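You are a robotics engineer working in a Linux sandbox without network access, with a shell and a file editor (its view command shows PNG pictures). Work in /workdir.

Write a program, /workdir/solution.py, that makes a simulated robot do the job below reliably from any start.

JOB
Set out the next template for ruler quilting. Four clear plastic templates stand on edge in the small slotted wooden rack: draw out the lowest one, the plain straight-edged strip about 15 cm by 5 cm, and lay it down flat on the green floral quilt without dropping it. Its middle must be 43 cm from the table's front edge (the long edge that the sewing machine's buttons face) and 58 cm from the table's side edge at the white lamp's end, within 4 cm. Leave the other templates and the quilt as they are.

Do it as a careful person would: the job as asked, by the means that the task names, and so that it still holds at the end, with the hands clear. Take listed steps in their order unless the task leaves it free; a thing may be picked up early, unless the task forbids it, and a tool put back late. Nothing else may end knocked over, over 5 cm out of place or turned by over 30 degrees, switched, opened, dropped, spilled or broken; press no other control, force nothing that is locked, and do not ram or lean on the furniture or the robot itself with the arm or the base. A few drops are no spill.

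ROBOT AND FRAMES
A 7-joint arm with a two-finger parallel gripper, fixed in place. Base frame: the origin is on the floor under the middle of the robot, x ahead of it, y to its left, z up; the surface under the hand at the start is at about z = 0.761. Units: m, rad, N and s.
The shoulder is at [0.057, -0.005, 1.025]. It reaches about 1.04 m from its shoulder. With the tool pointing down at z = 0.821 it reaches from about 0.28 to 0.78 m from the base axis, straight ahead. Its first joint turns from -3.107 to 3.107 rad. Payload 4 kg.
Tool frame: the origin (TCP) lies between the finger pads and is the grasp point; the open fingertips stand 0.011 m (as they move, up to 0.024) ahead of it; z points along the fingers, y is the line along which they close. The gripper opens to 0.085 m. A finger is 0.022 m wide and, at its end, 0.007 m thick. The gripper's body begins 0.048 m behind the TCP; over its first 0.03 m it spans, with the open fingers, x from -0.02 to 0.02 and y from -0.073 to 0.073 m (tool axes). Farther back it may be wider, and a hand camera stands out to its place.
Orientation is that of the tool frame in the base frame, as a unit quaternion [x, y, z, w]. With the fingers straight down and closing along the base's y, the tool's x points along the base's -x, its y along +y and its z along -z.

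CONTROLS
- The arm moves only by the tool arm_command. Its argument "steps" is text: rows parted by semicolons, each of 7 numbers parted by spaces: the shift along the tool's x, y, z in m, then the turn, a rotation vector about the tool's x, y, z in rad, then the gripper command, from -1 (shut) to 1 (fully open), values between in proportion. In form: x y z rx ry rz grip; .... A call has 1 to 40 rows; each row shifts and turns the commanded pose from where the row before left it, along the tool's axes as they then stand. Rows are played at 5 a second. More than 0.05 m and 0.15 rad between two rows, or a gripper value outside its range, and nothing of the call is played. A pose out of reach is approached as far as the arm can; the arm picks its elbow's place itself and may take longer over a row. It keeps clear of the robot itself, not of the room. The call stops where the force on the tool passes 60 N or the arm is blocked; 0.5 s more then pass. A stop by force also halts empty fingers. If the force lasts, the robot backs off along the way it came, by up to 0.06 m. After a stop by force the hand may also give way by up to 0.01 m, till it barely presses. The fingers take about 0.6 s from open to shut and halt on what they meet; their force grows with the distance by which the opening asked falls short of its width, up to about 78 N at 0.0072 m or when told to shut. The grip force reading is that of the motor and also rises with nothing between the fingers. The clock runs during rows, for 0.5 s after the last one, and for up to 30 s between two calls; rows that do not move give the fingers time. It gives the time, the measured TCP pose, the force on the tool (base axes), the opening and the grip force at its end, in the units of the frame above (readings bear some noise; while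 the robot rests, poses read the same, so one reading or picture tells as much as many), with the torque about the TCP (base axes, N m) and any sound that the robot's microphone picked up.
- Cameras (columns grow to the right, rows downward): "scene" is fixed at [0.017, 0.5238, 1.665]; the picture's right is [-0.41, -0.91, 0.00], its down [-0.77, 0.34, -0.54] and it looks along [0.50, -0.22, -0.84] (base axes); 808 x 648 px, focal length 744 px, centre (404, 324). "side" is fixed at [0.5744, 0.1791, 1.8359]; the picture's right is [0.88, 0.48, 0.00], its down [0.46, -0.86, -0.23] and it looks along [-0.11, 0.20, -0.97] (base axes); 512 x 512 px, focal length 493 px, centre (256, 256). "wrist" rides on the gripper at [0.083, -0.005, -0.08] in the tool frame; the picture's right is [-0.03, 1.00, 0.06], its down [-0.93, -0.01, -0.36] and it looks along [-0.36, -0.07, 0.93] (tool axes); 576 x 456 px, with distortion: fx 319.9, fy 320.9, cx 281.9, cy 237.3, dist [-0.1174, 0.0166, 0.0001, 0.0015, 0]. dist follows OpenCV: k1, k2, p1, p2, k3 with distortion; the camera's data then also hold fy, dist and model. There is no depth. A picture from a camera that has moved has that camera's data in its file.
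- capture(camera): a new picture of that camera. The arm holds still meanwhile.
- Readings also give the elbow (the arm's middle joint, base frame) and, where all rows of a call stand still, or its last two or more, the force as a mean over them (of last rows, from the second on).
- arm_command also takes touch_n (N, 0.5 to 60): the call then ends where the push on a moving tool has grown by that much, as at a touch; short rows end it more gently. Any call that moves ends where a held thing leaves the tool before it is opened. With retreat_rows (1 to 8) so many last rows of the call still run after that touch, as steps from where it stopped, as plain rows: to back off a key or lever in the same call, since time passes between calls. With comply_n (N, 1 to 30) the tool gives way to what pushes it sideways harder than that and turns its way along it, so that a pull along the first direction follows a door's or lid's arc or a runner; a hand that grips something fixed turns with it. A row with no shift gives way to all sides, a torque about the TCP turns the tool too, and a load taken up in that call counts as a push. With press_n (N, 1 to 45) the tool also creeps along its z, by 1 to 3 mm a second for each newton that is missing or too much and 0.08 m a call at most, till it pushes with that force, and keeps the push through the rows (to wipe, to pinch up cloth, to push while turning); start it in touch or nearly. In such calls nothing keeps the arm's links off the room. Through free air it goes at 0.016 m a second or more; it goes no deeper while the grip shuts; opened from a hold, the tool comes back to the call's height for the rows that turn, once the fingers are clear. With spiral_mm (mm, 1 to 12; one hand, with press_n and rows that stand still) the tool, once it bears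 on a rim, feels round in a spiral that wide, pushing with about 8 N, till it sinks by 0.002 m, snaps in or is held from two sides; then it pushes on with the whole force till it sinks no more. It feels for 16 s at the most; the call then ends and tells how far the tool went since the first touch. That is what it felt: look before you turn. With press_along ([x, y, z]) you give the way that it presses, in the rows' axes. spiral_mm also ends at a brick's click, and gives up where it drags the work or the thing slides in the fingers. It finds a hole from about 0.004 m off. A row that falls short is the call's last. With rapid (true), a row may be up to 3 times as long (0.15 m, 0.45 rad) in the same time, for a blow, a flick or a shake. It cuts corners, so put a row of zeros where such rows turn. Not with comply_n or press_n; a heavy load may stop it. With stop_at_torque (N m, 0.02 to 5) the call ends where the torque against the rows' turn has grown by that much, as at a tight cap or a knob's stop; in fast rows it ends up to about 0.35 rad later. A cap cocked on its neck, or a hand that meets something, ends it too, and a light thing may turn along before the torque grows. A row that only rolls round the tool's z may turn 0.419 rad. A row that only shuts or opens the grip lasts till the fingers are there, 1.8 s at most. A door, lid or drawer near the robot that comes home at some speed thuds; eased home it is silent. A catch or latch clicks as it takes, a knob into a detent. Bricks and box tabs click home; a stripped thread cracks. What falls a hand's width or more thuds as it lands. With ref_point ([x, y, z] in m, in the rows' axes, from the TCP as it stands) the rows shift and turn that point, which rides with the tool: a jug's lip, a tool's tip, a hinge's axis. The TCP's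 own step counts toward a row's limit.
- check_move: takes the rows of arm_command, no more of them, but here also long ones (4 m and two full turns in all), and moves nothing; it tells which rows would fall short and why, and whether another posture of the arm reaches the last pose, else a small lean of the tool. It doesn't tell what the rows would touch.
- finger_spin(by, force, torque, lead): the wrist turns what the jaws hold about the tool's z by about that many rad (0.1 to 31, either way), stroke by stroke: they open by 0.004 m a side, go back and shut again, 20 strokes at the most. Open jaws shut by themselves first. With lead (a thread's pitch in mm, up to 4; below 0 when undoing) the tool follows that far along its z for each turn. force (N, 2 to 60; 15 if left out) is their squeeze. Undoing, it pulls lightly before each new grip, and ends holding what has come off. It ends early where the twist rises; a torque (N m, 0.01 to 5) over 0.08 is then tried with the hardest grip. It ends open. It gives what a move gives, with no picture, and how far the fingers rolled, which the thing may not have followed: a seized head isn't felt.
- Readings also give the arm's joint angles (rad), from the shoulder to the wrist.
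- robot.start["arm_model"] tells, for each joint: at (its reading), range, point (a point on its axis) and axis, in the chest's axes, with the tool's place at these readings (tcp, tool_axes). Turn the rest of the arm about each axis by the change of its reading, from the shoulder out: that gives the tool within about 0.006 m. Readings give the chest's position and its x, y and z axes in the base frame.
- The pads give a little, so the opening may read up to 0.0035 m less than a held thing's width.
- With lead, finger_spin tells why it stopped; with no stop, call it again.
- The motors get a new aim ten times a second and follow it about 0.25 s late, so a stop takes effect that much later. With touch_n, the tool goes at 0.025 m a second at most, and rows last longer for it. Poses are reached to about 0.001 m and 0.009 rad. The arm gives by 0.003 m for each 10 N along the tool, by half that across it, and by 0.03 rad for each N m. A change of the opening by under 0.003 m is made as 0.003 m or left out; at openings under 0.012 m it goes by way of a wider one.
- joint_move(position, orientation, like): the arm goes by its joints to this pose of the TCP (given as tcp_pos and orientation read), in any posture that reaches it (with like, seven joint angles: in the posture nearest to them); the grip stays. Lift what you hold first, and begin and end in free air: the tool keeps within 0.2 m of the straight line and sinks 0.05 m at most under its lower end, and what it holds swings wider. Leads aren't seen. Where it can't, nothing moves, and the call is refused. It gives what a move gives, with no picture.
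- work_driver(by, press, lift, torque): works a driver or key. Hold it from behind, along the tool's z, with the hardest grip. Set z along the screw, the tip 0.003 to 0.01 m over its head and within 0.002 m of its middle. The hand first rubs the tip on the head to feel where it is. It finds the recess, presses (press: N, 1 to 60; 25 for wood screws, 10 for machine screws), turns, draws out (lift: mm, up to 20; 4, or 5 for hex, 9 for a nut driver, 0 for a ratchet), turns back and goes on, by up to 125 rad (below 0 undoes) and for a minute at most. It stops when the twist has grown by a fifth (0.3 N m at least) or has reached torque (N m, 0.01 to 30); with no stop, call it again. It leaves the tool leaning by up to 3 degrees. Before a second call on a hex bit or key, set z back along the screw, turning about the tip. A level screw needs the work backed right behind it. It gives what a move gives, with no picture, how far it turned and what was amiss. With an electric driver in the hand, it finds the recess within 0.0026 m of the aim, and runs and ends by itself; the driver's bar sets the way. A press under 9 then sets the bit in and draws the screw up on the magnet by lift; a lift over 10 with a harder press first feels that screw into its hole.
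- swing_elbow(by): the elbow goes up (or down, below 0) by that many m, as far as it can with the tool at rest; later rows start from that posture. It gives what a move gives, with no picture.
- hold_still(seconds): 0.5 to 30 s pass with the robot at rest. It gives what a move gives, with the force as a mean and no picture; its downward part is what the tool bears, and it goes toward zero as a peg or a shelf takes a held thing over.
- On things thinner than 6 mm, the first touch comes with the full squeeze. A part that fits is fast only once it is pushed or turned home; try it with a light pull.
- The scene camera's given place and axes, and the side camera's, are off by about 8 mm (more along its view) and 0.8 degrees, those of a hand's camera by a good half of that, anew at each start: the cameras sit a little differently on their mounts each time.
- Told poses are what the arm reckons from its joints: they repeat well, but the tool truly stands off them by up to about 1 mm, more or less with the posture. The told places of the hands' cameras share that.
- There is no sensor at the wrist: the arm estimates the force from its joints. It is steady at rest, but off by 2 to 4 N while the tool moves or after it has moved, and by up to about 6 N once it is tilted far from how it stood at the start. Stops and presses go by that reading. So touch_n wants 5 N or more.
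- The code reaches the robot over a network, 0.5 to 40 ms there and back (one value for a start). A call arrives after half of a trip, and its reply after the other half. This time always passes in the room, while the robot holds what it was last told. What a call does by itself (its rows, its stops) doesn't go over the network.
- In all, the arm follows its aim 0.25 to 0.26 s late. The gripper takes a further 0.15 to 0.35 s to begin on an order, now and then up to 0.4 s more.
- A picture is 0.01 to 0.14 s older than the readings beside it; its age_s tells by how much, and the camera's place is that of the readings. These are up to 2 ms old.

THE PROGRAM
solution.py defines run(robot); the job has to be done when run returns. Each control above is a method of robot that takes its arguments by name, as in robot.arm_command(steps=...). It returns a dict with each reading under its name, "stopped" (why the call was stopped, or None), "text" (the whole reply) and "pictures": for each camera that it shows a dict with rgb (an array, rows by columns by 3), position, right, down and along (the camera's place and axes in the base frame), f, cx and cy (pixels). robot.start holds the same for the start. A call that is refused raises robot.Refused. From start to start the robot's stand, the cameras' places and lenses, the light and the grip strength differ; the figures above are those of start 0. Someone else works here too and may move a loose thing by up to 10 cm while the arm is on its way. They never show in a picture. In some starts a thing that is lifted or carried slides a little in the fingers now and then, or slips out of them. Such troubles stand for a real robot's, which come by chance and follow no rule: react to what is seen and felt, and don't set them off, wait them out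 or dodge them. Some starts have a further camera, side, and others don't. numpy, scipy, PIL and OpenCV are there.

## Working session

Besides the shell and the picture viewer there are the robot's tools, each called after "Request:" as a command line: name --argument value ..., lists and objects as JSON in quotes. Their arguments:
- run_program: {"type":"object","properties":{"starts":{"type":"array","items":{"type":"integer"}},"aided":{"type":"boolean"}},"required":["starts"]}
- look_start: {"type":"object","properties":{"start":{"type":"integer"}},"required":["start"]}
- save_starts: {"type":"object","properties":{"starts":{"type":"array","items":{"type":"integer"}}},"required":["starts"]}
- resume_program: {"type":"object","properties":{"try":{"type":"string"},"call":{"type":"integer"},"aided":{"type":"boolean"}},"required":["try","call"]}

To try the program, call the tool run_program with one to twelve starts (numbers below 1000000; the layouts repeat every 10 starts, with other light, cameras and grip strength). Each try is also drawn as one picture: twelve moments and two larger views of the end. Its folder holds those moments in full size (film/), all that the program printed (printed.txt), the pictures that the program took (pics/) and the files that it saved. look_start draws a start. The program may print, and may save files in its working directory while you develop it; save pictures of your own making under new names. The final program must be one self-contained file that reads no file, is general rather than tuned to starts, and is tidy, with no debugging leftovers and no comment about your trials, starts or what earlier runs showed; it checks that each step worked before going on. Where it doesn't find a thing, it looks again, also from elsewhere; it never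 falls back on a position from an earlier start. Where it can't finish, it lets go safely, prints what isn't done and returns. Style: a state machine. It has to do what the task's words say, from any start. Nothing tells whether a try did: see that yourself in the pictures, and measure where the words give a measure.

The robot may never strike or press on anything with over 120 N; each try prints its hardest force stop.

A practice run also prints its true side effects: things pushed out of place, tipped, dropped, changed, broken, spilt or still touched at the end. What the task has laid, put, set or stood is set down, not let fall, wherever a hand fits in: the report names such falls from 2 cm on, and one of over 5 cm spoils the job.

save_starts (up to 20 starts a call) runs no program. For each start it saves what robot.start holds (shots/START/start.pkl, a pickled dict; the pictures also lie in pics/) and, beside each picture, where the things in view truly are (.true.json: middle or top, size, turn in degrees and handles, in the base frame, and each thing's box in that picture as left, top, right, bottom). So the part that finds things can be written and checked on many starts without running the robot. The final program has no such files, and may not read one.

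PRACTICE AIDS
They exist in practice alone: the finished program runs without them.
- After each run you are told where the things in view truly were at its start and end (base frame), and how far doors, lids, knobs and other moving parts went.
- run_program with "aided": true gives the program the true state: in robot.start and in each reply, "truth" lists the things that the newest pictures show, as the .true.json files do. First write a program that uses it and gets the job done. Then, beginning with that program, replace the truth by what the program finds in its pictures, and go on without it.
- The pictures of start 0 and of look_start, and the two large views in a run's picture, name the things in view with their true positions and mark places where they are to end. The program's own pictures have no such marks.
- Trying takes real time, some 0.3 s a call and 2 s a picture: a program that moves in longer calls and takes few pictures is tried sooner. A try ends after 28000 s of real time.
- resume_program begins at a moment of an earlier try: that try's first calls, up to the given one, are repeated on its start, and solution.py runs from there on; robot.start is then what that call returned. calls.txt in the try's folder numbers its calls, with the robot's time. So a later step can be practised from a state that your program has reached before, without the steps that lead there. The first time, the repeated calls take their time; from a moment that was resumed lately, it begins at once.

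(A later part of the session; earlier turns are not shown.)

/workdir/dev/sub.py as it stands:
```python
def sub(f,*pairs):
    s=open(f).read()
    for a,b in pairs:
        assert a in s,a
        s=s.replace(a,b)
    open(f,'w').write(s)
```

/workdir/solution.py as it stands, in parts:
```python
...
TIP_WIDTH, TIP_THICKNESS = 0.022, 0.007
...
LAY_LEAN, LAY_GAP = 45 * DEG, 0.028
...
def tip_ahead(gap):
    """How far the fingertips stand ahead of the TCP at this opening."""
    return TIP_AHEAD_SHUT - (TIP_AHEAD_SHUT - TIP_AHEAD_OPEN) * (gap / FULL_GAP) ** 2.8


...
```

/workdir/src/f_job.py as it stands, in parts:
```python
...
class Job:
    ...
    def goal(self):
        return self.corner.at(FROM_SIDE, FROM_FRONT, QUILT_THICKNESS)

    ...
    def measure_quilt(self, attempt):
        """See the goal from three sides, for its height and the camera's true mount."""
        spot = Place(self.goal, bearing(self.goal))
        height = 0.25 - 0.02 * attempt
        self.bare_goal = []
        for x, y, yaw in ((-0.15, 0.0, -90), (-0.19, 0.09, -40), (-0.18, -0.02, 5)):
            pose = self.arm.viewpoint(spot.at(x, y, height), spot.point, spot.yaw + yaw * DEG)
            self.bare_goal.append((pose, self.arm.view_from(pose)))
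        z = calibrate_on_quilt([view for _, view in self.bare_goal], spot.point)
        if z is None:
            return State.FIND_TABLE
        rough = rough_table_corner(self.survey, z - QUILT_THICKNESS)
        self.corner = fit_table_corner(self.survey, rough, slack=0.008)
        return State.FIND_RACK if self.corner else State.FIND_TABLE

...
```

Request:
run_program --starts '[46,62,64]'

```text
start 46: the program ran to its end; ended at 137 s after 98 calls; force stops 0; side effects: none; picture: runs/014_start46/film.png
truly, at the start (base frame, m): straight template middle [0.334, 0.455, 0.783], turned -174.0 degrees; floral quilt middle [0.967, 0.431, 0.753], its own corners [[0.677, 0.153, 0.754], [1.245, 0.141, 0.754], [1.257, 0.709, 0.754], [0.689, 0.721, 0.754]], 100% lying open; fabric marker middle [0.566, 0.183, 0.755], turned 14.0 degrees; marker cap middle [0.58, 0.129, 0.755], turned 14.0 degrees; square ruler middle [0.408, 0.19, 0.752], turned 8.0 degrees; seam creaser middle [0.537, 0.389, 0.753], turned 92.0 degrees; arc template middle [0.33, 0.495, 0.796], turned 6.0 degrees
truly, at the end (base frame, m): straight template middle [0.805, 0.256, 0.757], turned 152.0 degrees; floral quilt middle [0.967, 0.431, 0.753], its own corners [[0.677, 0.153, 0.754], [1.245, 0.141, 0.754], [1.257, 0.709, 0.754], [0.689, 0.721, 0.754]], 100% lying open; fabric marker middle [0.566, 0.183, 0.755], turned 14.0 degrees; marker cap middle [0.58, 0.129, 0.755], turned 14.0 degrees; seam creaser middle [0.537, 0.389, 0.753], turned 92.0 degrees; tension dial middle [1.021, 0.399, 0.938], turned to 0.0 degrees (shut -40.0, open 40.0); start-stop button middle [1.015, 0.406, 0.87], slid to -0.0 (shut 0.0, open 0.003); presser foot lever middle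 [0.958, 0.483, 0.871], turned to -0.0 degrees (shut 0.0, open 50.0); square ruler middle [0.408, 0.19, 0.752], turned 8.0 degrees; needle bar middle [1.008, 0.443, 0.814], slid to -0.0 (shut -0.001, open 0.033); ruler foot middle [1.007, 0.457, 0.809], slid to -0.0 (shut 0.0, open 0.011); curl template middle [1.011, 0.459, 0.757], turned 130.0 degrees
truly, parts that move: tension dial turns from -40 (shut) to 40 (open) degrees: 0 at the start, 0 to 0 on the way, 0 at the end; start-stop button slides from 0 (shut) to 3 (open) mm: -0 at the start, -0 to -0 on the way, -0 at the end; presser foot lever turns from 0 (shut) to 50 (open) degrees: -0 at the start, -0 to -0 on the way, -0 at the end; needle bar slides from -1 (shut) to 33 (open) mm: -0 at the start, -0 to -0 on the way, -0 at the end; ruler foot slides from 0 (shut) to 11 (open) mm: -0 at the start, -0 to -0 on the way, -0 at the end; thread take-up slides from -2 (shut) to 36 (open) mm: -0 at the start, -0 to -0 on the way, -0 at the end; needle button slides from 0 (shut) to 3 (open) mm: -0 at the start, -0 to -0 on the way, -0 at the end; daylight lamp button slides from 0 (shut) to 3 (open) mm: -0 at the start, -0 to -0 on the way, -0 at the end
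inject ('drop', 0.0)
The template slipped out of the fingers.
Done: the template lies flat on the quilt, 42.9 cm from the front edge and 59.0 cm from the side edge.

start 62: the program ran to its end; ended at 132 s after 97 calls; force stops 0; side effects: none; picture: runs/014_start62/film.png
truly, at the start (base frame, m): straight template middle [0.376, 0.357, 0.797], turned 178.0 degrees; floral quilt middle [1.001, 0.246, 0.766], its own corners [[0.675, 0.011, 0.767], [1.236, -0.08, 0.767], [1.326, 0.481, 0.767], [0.765, 0.571, 0.767]], 100% lying open; arc template middle [0.378, 0.397, 0.809], turned -2.0 degrees; wave template middle [0.379, 0.437, 0.816], turned -2.0 degrees; seam creaser middle [0.601, 0.265, 0.766], turned 91.0 degrees; template rack middle [0.379, 0.417, 0.777], turned -2.0 degrees; circle template middle [0.381, 0.477, 0.827], turned -2.0 degrees; fabric marker middle [0.569, 0.055, 0.769], turned 6.0 degrees; square ruler middle [0.417, 0.029, 0.765], turned 59.0 degrees; marker cap middle [0.575, 0.0, 0.768], turned 6.0 degrees
truly, at the end (base frame, m): straight template middle [0.812, 0.093, 0.771], turned 141.0 degrees; floral quilt middle [1.001, 0.246, 0.766], its own corners [[0.675, 0.011, 0.767], [1.236, -0.08, 0.767], [1.326, 0.481, 0.767], [0.765, 0.571, 0.767]], 100% lying open; fabric marker middle [0.569, 0.055, 0.769], turned 6.0 degrees; marker cap middle [0.575, 0.0, 0.768], turned 6.0 degrees; seam creaser middle [0.601, 0.265, 0.766], turned 91.0 degrees; tension dial middle [1.049, 0.207, 0.952], turned to 0.0 degrees (shut -40.0, open 40.0); start-stop button middle [1.045, 0.214, 0.884], slid to -0.0 (shut 0.0, open 0.003); presser foot lever middle [0.998, 0.299, 0.884], turned to -0.0 degrees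 (shut 0.0, open 50.0); square ruler middle [0.417, 0.029, 0.765], turned 59.0 degrees; thread take-up middle [1.073, 0.206, 0.945], slid to -0.0 (shut -0.002, open 0.036); needle bar middle [1.043, 0.252, 0.827], slid to -0.0 (shut -0.001, open 0.033); ruler foot middle [1.044, 0.266, 0.822], slid to -0.0 (shut 0.0, open 0.011); curl template middle [1.048, 0.268, 0.771], turned 122.0 degrees
truly, parts that move: start-stop button slides from 0 (shut) to 3 (open) mm: -0 at the start, -0 to -0 on the way, -0 at the end; tension dial turns from -40 (shut) to 40 (open) degrees: 0 at the start, 0 to 0 on the way, 0 at the end; presser foot lever turns from 0 (shut) to 50 (open) degrees: -0 at the start, -0 to -0 on the way, -0 at the end; thread take-up slides from -2 (shut) to 36 (open) mm: -0 at the start, -0 to -0 on the way, -0 at the end; ruler foot slides from 0 (shut) to 11 (open) mm: -0 at the start, -0 to -0 on the way, -0 at the end; needle bar slides from -1 (shut) to 33 (open) mm: -0 at the start, -0 to -0 on the way, -0 at the end; daylight lamp button slides from 0 (shut) to 3 (open) mm: -0 at the start, -0 to -0 on the way, -0 at the end
inject ('early', (0.042, 0.033))
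The template slipped out of the fingers.
Done: the template lies flat on the quilt, 43.4 cm from the front edge and 58.4 cm from the side edge.

start 64: the program ran to its end; ended at 149 s after 99 calls; force stops 0; side effects: none; picture: runs/014_start64/film.png
truly, at the start (base frame, m): straight template middle [0.341, 0.384, 0.785], turned -179.0 degrees; floral quilt middle [0.97, 0.307, 0.755], its own corners [[0.658, 0.054, 0.756], [1.223, -0.005, 0.756], [1.282, 0.56, 0.756], [0.717, 0.619, 0.756]], 100% lying open; square ruler middle [0.351, 0.02, 0.754], turned 3.0 degrees; marker cap middle [0.559, 0.039, 0.757], turned 9.0 degrees; fabric marker middle [0.549, 0.093, 0.757], turned 9.0 degrees
truly, at the end (base frame, m): straight template middle [0.792, 0.144, 0.759], turned 175.0 degrees; floral quilt middle [0.97, 0.307, 0.755], its own corners [[0.658, 0.054, 0.756], [1.223, -0.005, 0.756], [1.282, 0.56, 0.756], [0.717, 0.619, 0.756]], 100% lying open; fabric marker middle [0.549, 0.093, 0.757], turned 9.0 degrees; marker cap middle [0.559, 0.039, 0.757], turned 9.0 degrees; seam creaser middle [0.499, 0.322, 0.755], turned -97.0 degrees; tension dial middle [1.021, 0.27, 0.94], turned to 0.0 degrees (shut -40.0, open 40.0); start-stop button middle [1.016, 0.278, 0.872], slid to -0.0 (shut 0.0, open 0.003); presser foot lever middle [0.965, 0.36, 0.872], turned to -0.0 degrees (shut 0.0, open 50.0); needle bar middle [1.012, 0.316, 0.816], slid to -0.0 (shut -0.001, open 0.033); ruler foot middle [1.012, 0.33, 0.811], slid to -0.0 (shut 0.0, open 0.011); curl template middle [1.016, 0.331, 0.759], turned 125.0 degrees; square ruler middle [0.351, 0.02, 0.754], turned 3.0 degrees
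truly, parts that move: presser foot lever turns from 0 (shut) to 50 (open) degrees: -0 at the start, -0 to -0 on the way, -0 at the end; needle bar slides from -1 (shut) to 33 (open) mm: -0 at the start, -0 to -0 on the way, -0 at the end; ruler foot slides from 0 (shut) to 11 (open) mm: -0 at the start, -0 to -0 on the way, -0 at the end; tension dial turns from -40 (shut) to 40 (open) degrees: 0 at the start, 0 to 0 on the way, 0 at the end; start-stop button slides from 0 (shut) to 3 (open) mm: -0 at the start, -0 to -0 on the way, -0 at the end; thread take-up slides from -2 (shut) to 36 (open) mm: -0 at the start, -0 to -0 on the way, -0 at the end; daylight lamp button slides from 0 (shut) to 3 (open) mm: -0 at the start, -0 to -0 on the way, -0 at the end
inject ('drop', 0.2)
The template slipped out of the fingers.
Done: the template lies flat on the quilt, 43.2 cm from the front edge and 58.0 cm from the side edge.
```

```bash
cd /workdir && for d in runs/009_* runs/013_*; do echo -n "$d "; grep -A1 "STATE check" $d/trace.txt | tail -1 | sed 's/.*err/err/' | cut -c1-120; done; echo; grep -h "MV" runs/009_*/trace.txt runs/01[234]_*/trace.txt | awk '{for(i=1;i<=NF;i++) if($i=="err" && ($(i+1)>0.004 || $(i+2)>0.03) && $(i+3)=="True") print}' | cut -c1-170 | head -20
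```

```text
runs/009_start1040 err 0.0006 0.005 True [1.3, -0.1, -0.1] 0.0851 [0.0, 1.0, -0.9, 0.9, 0.7, 1.3, 2.8]
runs/009_start10949 err 0.0010 0.007 True [0.1, -0.5, -1.4] 0.0852 [-0.2, 1.0, -0.8, 0.7, 0.6, 1.4, 3.0]
runs/009_start2141 err 0.0009 0.007 True [0.1, 0.4, -0.8] 0.0849 [-0.3, 1.0, -0.8, 0.9, 0.5, 1.3, 3.0]
runs/009_start3242 err 0.0019 0.008 True [0.9, -0.2, -2.2] 0.0853 [-0.2, 0.9, -0.9, 0.9, 0.7, 1.2, 3.0]
runs/009_start4343 err 0.0004 0.006 True [-0.7, -2.3, 0.2] 0.0848 [-0.0, 1.0, -0.9, 0.7, 0.7, 1.4, 3.0]
runs/009_start52006 err 0.0011 0.003 True [1.4, 1.7, 0.7] 0.0851 [0.1, 1.2, -1.1, 0.5, 1.0, 1.6, 3.1]
runs/009_start5444 err 0.0008 0.005 True [1.5, 0.2, -1.0] 0.0852 [-0.1, 0.9, -0.8, 0.9, 0.7, 1.3, 2.8]
runs/009_start6545 err 0.0009 0.009 True [0.4, 0.2, -0.6] 0.0848 [-0.4, 0.9, -0.9, 1.1, 0.6, 1.2, 2.9]
runs/009_start73118 err 0.0008 0.006 True [0.2, -1.2, -1.3] 0.0848 [-0.1, 0.9, -0.7, 1.0, 0.5, 1.2, 2.9]
runs/009_start7646 err 0.0015 0.005 True [0.8, 0.3, -1.3] 0.0847 [0.1, 1.1, -0.9, 0.7, 0.7, 1.5, 3.0]
runs/009_start8747 err 0.0010 0.005 True [-2.5, -1.6, 4.6] 0.0853 [-0.4, 0.8, -0.9, 1.2, 0.7, 1.1, 2.9]
runs/009_start9848 err 0.0005 0.008 True [-0.2, 0.0, -1.1] 0.0852 [-0.2, 0.9, -0.9, 1.1, 0.6, 1.2, 2.9]
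runs/013_start56 err 0.0184 0.158 True [0.7, -0.4, -0.8] 0.076 [0.2, 1.3, -1.5, 0.1, 1.4, 1.7, 3.0] 
runs/013_start59 err 0.0333 0.301 True [1.0, 0.0, 0.5] 0.0688 [-0.1, 1.3, -0.8, 0.2, 0.6, 1.6, 3.1] 

  MV 32.1 [0.783 0.229 0.947] err 0.0104 0.143 True [0.7, 0.8, -0.1] 0.0851 [0.3, 1.3, -0.4, 0.0, 0.4, 1.7, 3.0] 
  MV 95.0 [0.783 0.229 0.947] err 0.0184 0.158 True [0.7, -0.4, -0.8] 0.076 [0.2, 1.3, -1.5, 0.1, 1.4, 1.7, 3.0] 
  MV 32.0 [0.817 0.044 0.947] err 0.0162 0.251 True [0.8, 1.3, 0.8] 0.0853 [0.1, 1.2, -0.4, 0.1, 0.4, 1.7, 3.0] 
  MV 92.5 [0.817 0.044 0.947] err 0.0333 0.301 True [1.0, 0.0, 0.5] 0.0688 [-0.1, 1.3, -0.8, 0.2, 0.6, 1.6, 3.1] 
```

```bash
cd /workdir && python - <<'EOF'
exec(open('dev/sub.py').read())
sub('src/f_job.py',("(-0.18, -0.02, 5))","(-0.19, -0.02, -5))"))
EOF
cat src/*.py > solution.py && python -c "import solution" && (python -m pyflakes solution.py 2>&1 | head); python - <<'EOF'
import ast,re
s=open('/workdir/solution.py').read(); t=ast.parse(s)
names=set()
for n in ast.walk(t):
    if isinstance(n,(ast.FunctionDef,ast.ClassDef)): names.add(n.name)
    if isinstance(n,ast.Name) and isinstance(n.ctx,ast.Store): names.add(n.id)
    if isinstance(n,ast.alias): names.add(n.asname or n.name)
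print('used once:',[n for n in names if len(re.findall(r'\b%s\b'%n,s,re.I))<2])
print('long:',[i+1 for i,l in enumerate(s.splitlines()) if len(l)>100], len(s.splitlines()))
print(re.findall(r'.*(?:open\(|pickle|truth|print\().*',s)); print('blank runs',len(re.findall(r'\n\n\n\n',s)))
EOF
sed -n '/state machine$/,$p' solution.py | sed -n 1,190p
```

```text
python3.13: No module named pyflakes
used once: []
long: [] 949
['                print("The template slipped out of the fingers.")', '                print(f"Not done: the template is not set out. Could not {state.value}: {why}.")', '        print(f"Done: the template lies flat on the quilt, {front:.1f} cm from the front edge "']
blank runs 0
# ---------------------------------------------------------------- state machine

class State(Enum):
    """Each state is run by the method of Job that bears its name."""
    FIND_TABLE = "find the table's edges"
    MEASURE_QUILT = "measure the quilt at the goal"
    FIND_RACK = "find the rack"
    NOTE_WAY = "see the way from the rack to the goal"
    FIND_STRIP = "find the straight template in the rack"
    PINCH = "take hold of the template in the rack"
    DRAW = "draw the template out"
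    LAY = "lay the template down"
    CHECK = "get the template to lie at the goal"
    SEARCH = "find the template again"
    PINCH_LOOSE = "pick up the template that stands outside the rack"
    PICK_UP = "pick up the lying template"
    PUT_DOWN = "put the template down at the goal"
    DONE = "done"


class Job:
    def __init__(self, robot):
        self.robot = robot
        self.arm = Arm(robot)
        self.visits = Counter()
        self.survey = []        # wide views of the table
        self.corner = None      # of the front and side edges, x along the front edge
        self.rack = None
        self.top = None         # middle of the standing strip's top rim
        self.loose = None       # middle of the strip once it is outside the rack
        self.postures = list(Posture)  # that a lost strip may have
        self.grip_offset = 0.0  # of a grip across the lying strip, from its middle
        self.bare_goal = []     # (pose, view) of the goal without the strip
        self.bare_way = []      # the same along the way from the rack to the goal

    @property
    def goal(self):
        return self.corner.at(FROM_SIDE, FROM_FRONT, QUILT_THICKNESS)

    @property
    def rack_exit(self):
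        """A point off that end of the rack which faces the goal."""
        side = np.sign(self.rack.local(self.goal)[1])
        return self.rack.at(0, side * (RACK_LENGTH / 2 + 0.05))

    def run(self):
        state = State.FIND_TABLE
        while state is not State.DONE:
            attempt = self.visits[state]
            self.visits[state] += 1
            try:
                if attempt >= ATTEMPTS:
                    raise Failed(f"{attempt} attempts failed")
                state = getattr(self, state.name.lower())(attempt)
            except Slipped:
                print("The template slipped out of the fingers.")
                state = State.SEARCH
            except (Failed, self.robot.Refused) as why:
                self.let_go()
                print(f"Not done: the template is not set out. Could not {state.value}: {why}.")
                return

    def find_table(self, attempt):
        """Look round in a fan for the table's corner, then along the front edge."""
        self.survey = self.look_round(attempt)
        rough = rough_table_corner(self.survey, ROUGH_TABLE_Z)
        for distance in (0.3, FROM_SIDE):
            target = rough.at(distance, 0)
            eye = at_height(0.65 * target, ROUGH_TABLE_Z + 0.34)
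            if 0.25 < apart(eye, np.zeros(3)) < 0.65 and bearing(eye) < 0:
                self.survey.append(self.arm.look(eye, target, bearing(target) - 10 * DEG))
        self.corner = fit_table_corner(self.survey, rough, slack=0.02)
        return State.MEASURE_QUILT if self.corner else State.FIND_TABLE

    def measure_quilt(self, attempt):
        """See the goal from three sides, for its height and the camera's true mount."""
        spot = Place(self.goal, bearing(self.goal))
        height = 0.25 - 0.02 * attempt
        self.bare_goal = []
        for x, y, yaw in ((-0.15, 0.0, -90), (-0.19, 0.09, -40), (-0.19, -0.02, -5)):
            pose = self.arm.viewpoint(spot.at(x, y, height), spot.point, spot.yaw + yaw * DEG)
            self.bare_goal.append((pose, self.arm.view_from(pose)))
        z = calibrate_on_quilt([view for _, view in self.bare_goal], spot.point)
        if z is None:
            return State.FIND_TABLE
        rough = rough_table_corner(self.survey, z - QUILT_THICKNESS)
        self.corner = fit_table_corner(self.survey, rough, slack=0.008)
        return State.FIND_RACK if self.corner else State.FIND_TABLE

    def find_rack(self, attempt):
        """Find the rack roughly in the wide views."""
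        self.rack = find_rack(self.look_round(attempt) if attempt else self.survey, self.corner)
        return State.NOTE_WAY if self.rack else State.FIND_RACK

    def note_way(self, attempt):
        """Picture the way while the strip is still in the rack, to find it should it slip out."""
        if not self.visits[State.DRAW]:
            self.bare_way = []
            for part in (0.3, 0.6, 0.9):
                target = self.goal + part * (self.rack_exit - self.goal)
                eye = at_height(0.8 * target, self.goal[2] + 0.31)
                pose = self.arm.viewpoint(eye, target, bearing(target))
                self.bare_way.append((pose, self.arm.view_from(pose)))
        return State.FIND_STRIP

    def find_strip(self, attempt):
        """See the rack from above and from both ends, to tell the templates' heights."""
        rough, higher = self.rack, 0.015 * attempt
        views = [self.arm.look(rough.at(-0.05, 0, 0.27 + higher), rough.at(0.02, 0), rough.yaw)]
        rack = find_rack(views, self.corner)
        if rack is None:
            return State.FIND_RACK
        self.rack = rack
        if apart(rack.point, rough.point) > 0.03:
            return State.NOTE_WAY
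        front = np.sign(rack.local(self.goal)[1])
        for eye in (rack.at(-0.09, -0.06 * front, 0.23 + higher),
                    rack.at(-0.08, 0.115 * front, 0.22 + higher)):
            views.append(self.arm.look(eye, rack.at(0.01, 0), rack.yaw))
        self.top = find_lowest_template(views, rack)
        if self.top:
            return State.PINCH
        return State.SEARCH if self.visits[State.DRAW] else State.FIND_STRIP

    def pinch(self, attempt):
        """Come down over the strip in stages, looking at each whether it is still there."""
        arm, clear = self.arm, self.top.at(0, 0, OVER_TEMPLATES + TIP_AHEAD_SHUT)
        arm.reach(clear, turn("z", self.top.yaw) @ TOOL_DOWN, gap=SLOT_GAP)
        for tips in (0.015, -PINCH_DEPTH):
            top = strip_in_place(arm.view(), self.rack, self.top)
            if top is None or arm.feel_down(top.at(0, 0, tips + TIP_AHEAD_SHUT)):
                break
        else:
            if strip_in_place(arm.view(), self.rack, self.top) and arm.grip(STRIP_THICKNESS):
                return State.DRAW
            arm.release(SLOT_GAP)
        arm.rise_to(clear[2])
        return State.FIND_STRIP

    def draw(self, attempt):
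        """Lift the strip out of its slot, and over any template in its way, then off the rack."""
        outermost = apart(self.top.point, self.rack_exit) < 0.105
        lift = SLOT_DEPTH + 0.015 if outermost else STRIP_WIDTH + OVER_TEMPLATES
        self.arm.reach(self.arm.tcp + lift * UP, speed=0.02, touch_n=15)
        self.arm.reach(at_height(self.rack_exit, self.arm.tcp[2]), speed=0.05)
        return State.LAY

    def lay(self, attempt):
        """Set the leaning strip's lower edge on the quilt, and let it down on the lower finger."""
        arm, goal = self.arm, self.goal
        yaw = bearing(goal) + 45 * DEG  # leaning straight outward would straighten the wrist
        axes = turn("z", yaw) @ turn("y", -LAY_LEAN) @ turn("z", -90 * DEG) @ TOOL_DOWN
        cos, sin = np.cos(LAY_LEAN), np.sin(LAY_LEAN)
        middle = goal + UP * (STRIP_WIDTH * cos + STRIP_THICKNESS * sin) / 2
        landed = middle - axes[:, 2] * (TIP_AHEAD_SHUT - PINCH_DEPTH + STRIP_WIDTH / 2)
        arm.reach(landed + CARRY_HEIGHT * UP, axes, speed=0.08)
        if not arm.feel_down(landed - 0.015 * UP, landed[2]):
            raise Failed("the quilt was not felt under the template")
        lowest = (goal[2] + 0.003 + tip_ahead(LAY_GAP) * cos + (LAY_GAP / 2 + TIP_THICKNESS) * sin)
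        arm.release(LAY_GAP, UP * max(0.001, lowest - arm.tcp[2]))
        arm.move(at_height(arm.tcp - 0.005 * heading(yaw), lowest), speed=0.012)
        arm.move(arm.tcp - 0.025 * heading(yaw), speed=0.02)
        arm.move(arm.tcp - 0.08 * axes[:, 2], speed=0.08)
        return State.CHECK

    def check(self, attempt):
        """Measure where the strip lies."""
        pose, bare = self.bare_goal[-1]
        area = Place(self.goal + UP * STRIP_THICKNESS / 2)
        pairs = [(bare, self.arm.view_from(pose))]
        self.loose, _ = find_loose_strip(pairs, area, 0.2, self.corner, self.rack, [Posture.FLAT])
        return self.judge() if self.loose else State.SEARCH

    def search(self, attempt):
        """Look for the strip all along its way; if it isn't there, it may be back in its slot."""
        self.arm.rise_to(self.rack.point[2] + STRIP_WIDTH + OVER_TEMPLATES)
        pairs = [(bare, self.arm.view_from(pose))
                 for pose, bare in reversed(self.bare_goal + self.bare_way)]
        way = self.goal - self.rack_exit
        area = Place(at_height(self.goal - way / 2, self.goal[2]), bearing(way))
        self.loose, posture = find_loose_strip(pairs, area, np.linalg.norm(way) / 2 + 0.18,
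                                               self.corner, self.rack, self.postures)
        if posture is Posture.ON_EDGE:
            return State.PINCH_LOOSE
        return self.judge() if self.loose else State.FIND_STRIP

    def pinch_loose(self, attempt):
        """Take a strip that has landed on its edge by its faces, as in the rack."""
        arm = self.arm
        yaw = nearest_line_angle(self.loose.yaw, bearing(self.loose.point) - 50 * DEG)
```

```bash
cd /workdir && python - <<'EOF'
exec(open('dev/sub.py').read())
sub('src/f_job.py',
("lowest = (goal[2] + 0.003 + tip_ahead(LAY_GAP) * cos + (LAY_GAP / 2 + TIP_THICKNESS) * sin)","lowest = goal[2] + 0.003 + tip_ahead(LAY_GAP) * cos + (LAY_GAP / 2 + TIP_THICKNESS) * sin"),
("        self.postures = list(Posture)  # that a lost strip may have\n",""),
("from the rack to the goal\n\n    @property","from the rack to the goal\n        self.postures = list(Posture)  # that a lost strip may have\n\n    @property"))
EOF
cat src/*.py > solution.py && python -c "import solution" && cp solution.py dev/final_candidate.py && md5sum solution.py && tail -5 solution.py
```

```text
b4e208a3f854529e386dd2f99b91e0c1  solution.py
            arm.rise_to(ROUGH_TABLE_Z + 0.18)


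def run(robot):
    Job(robot).run()
```

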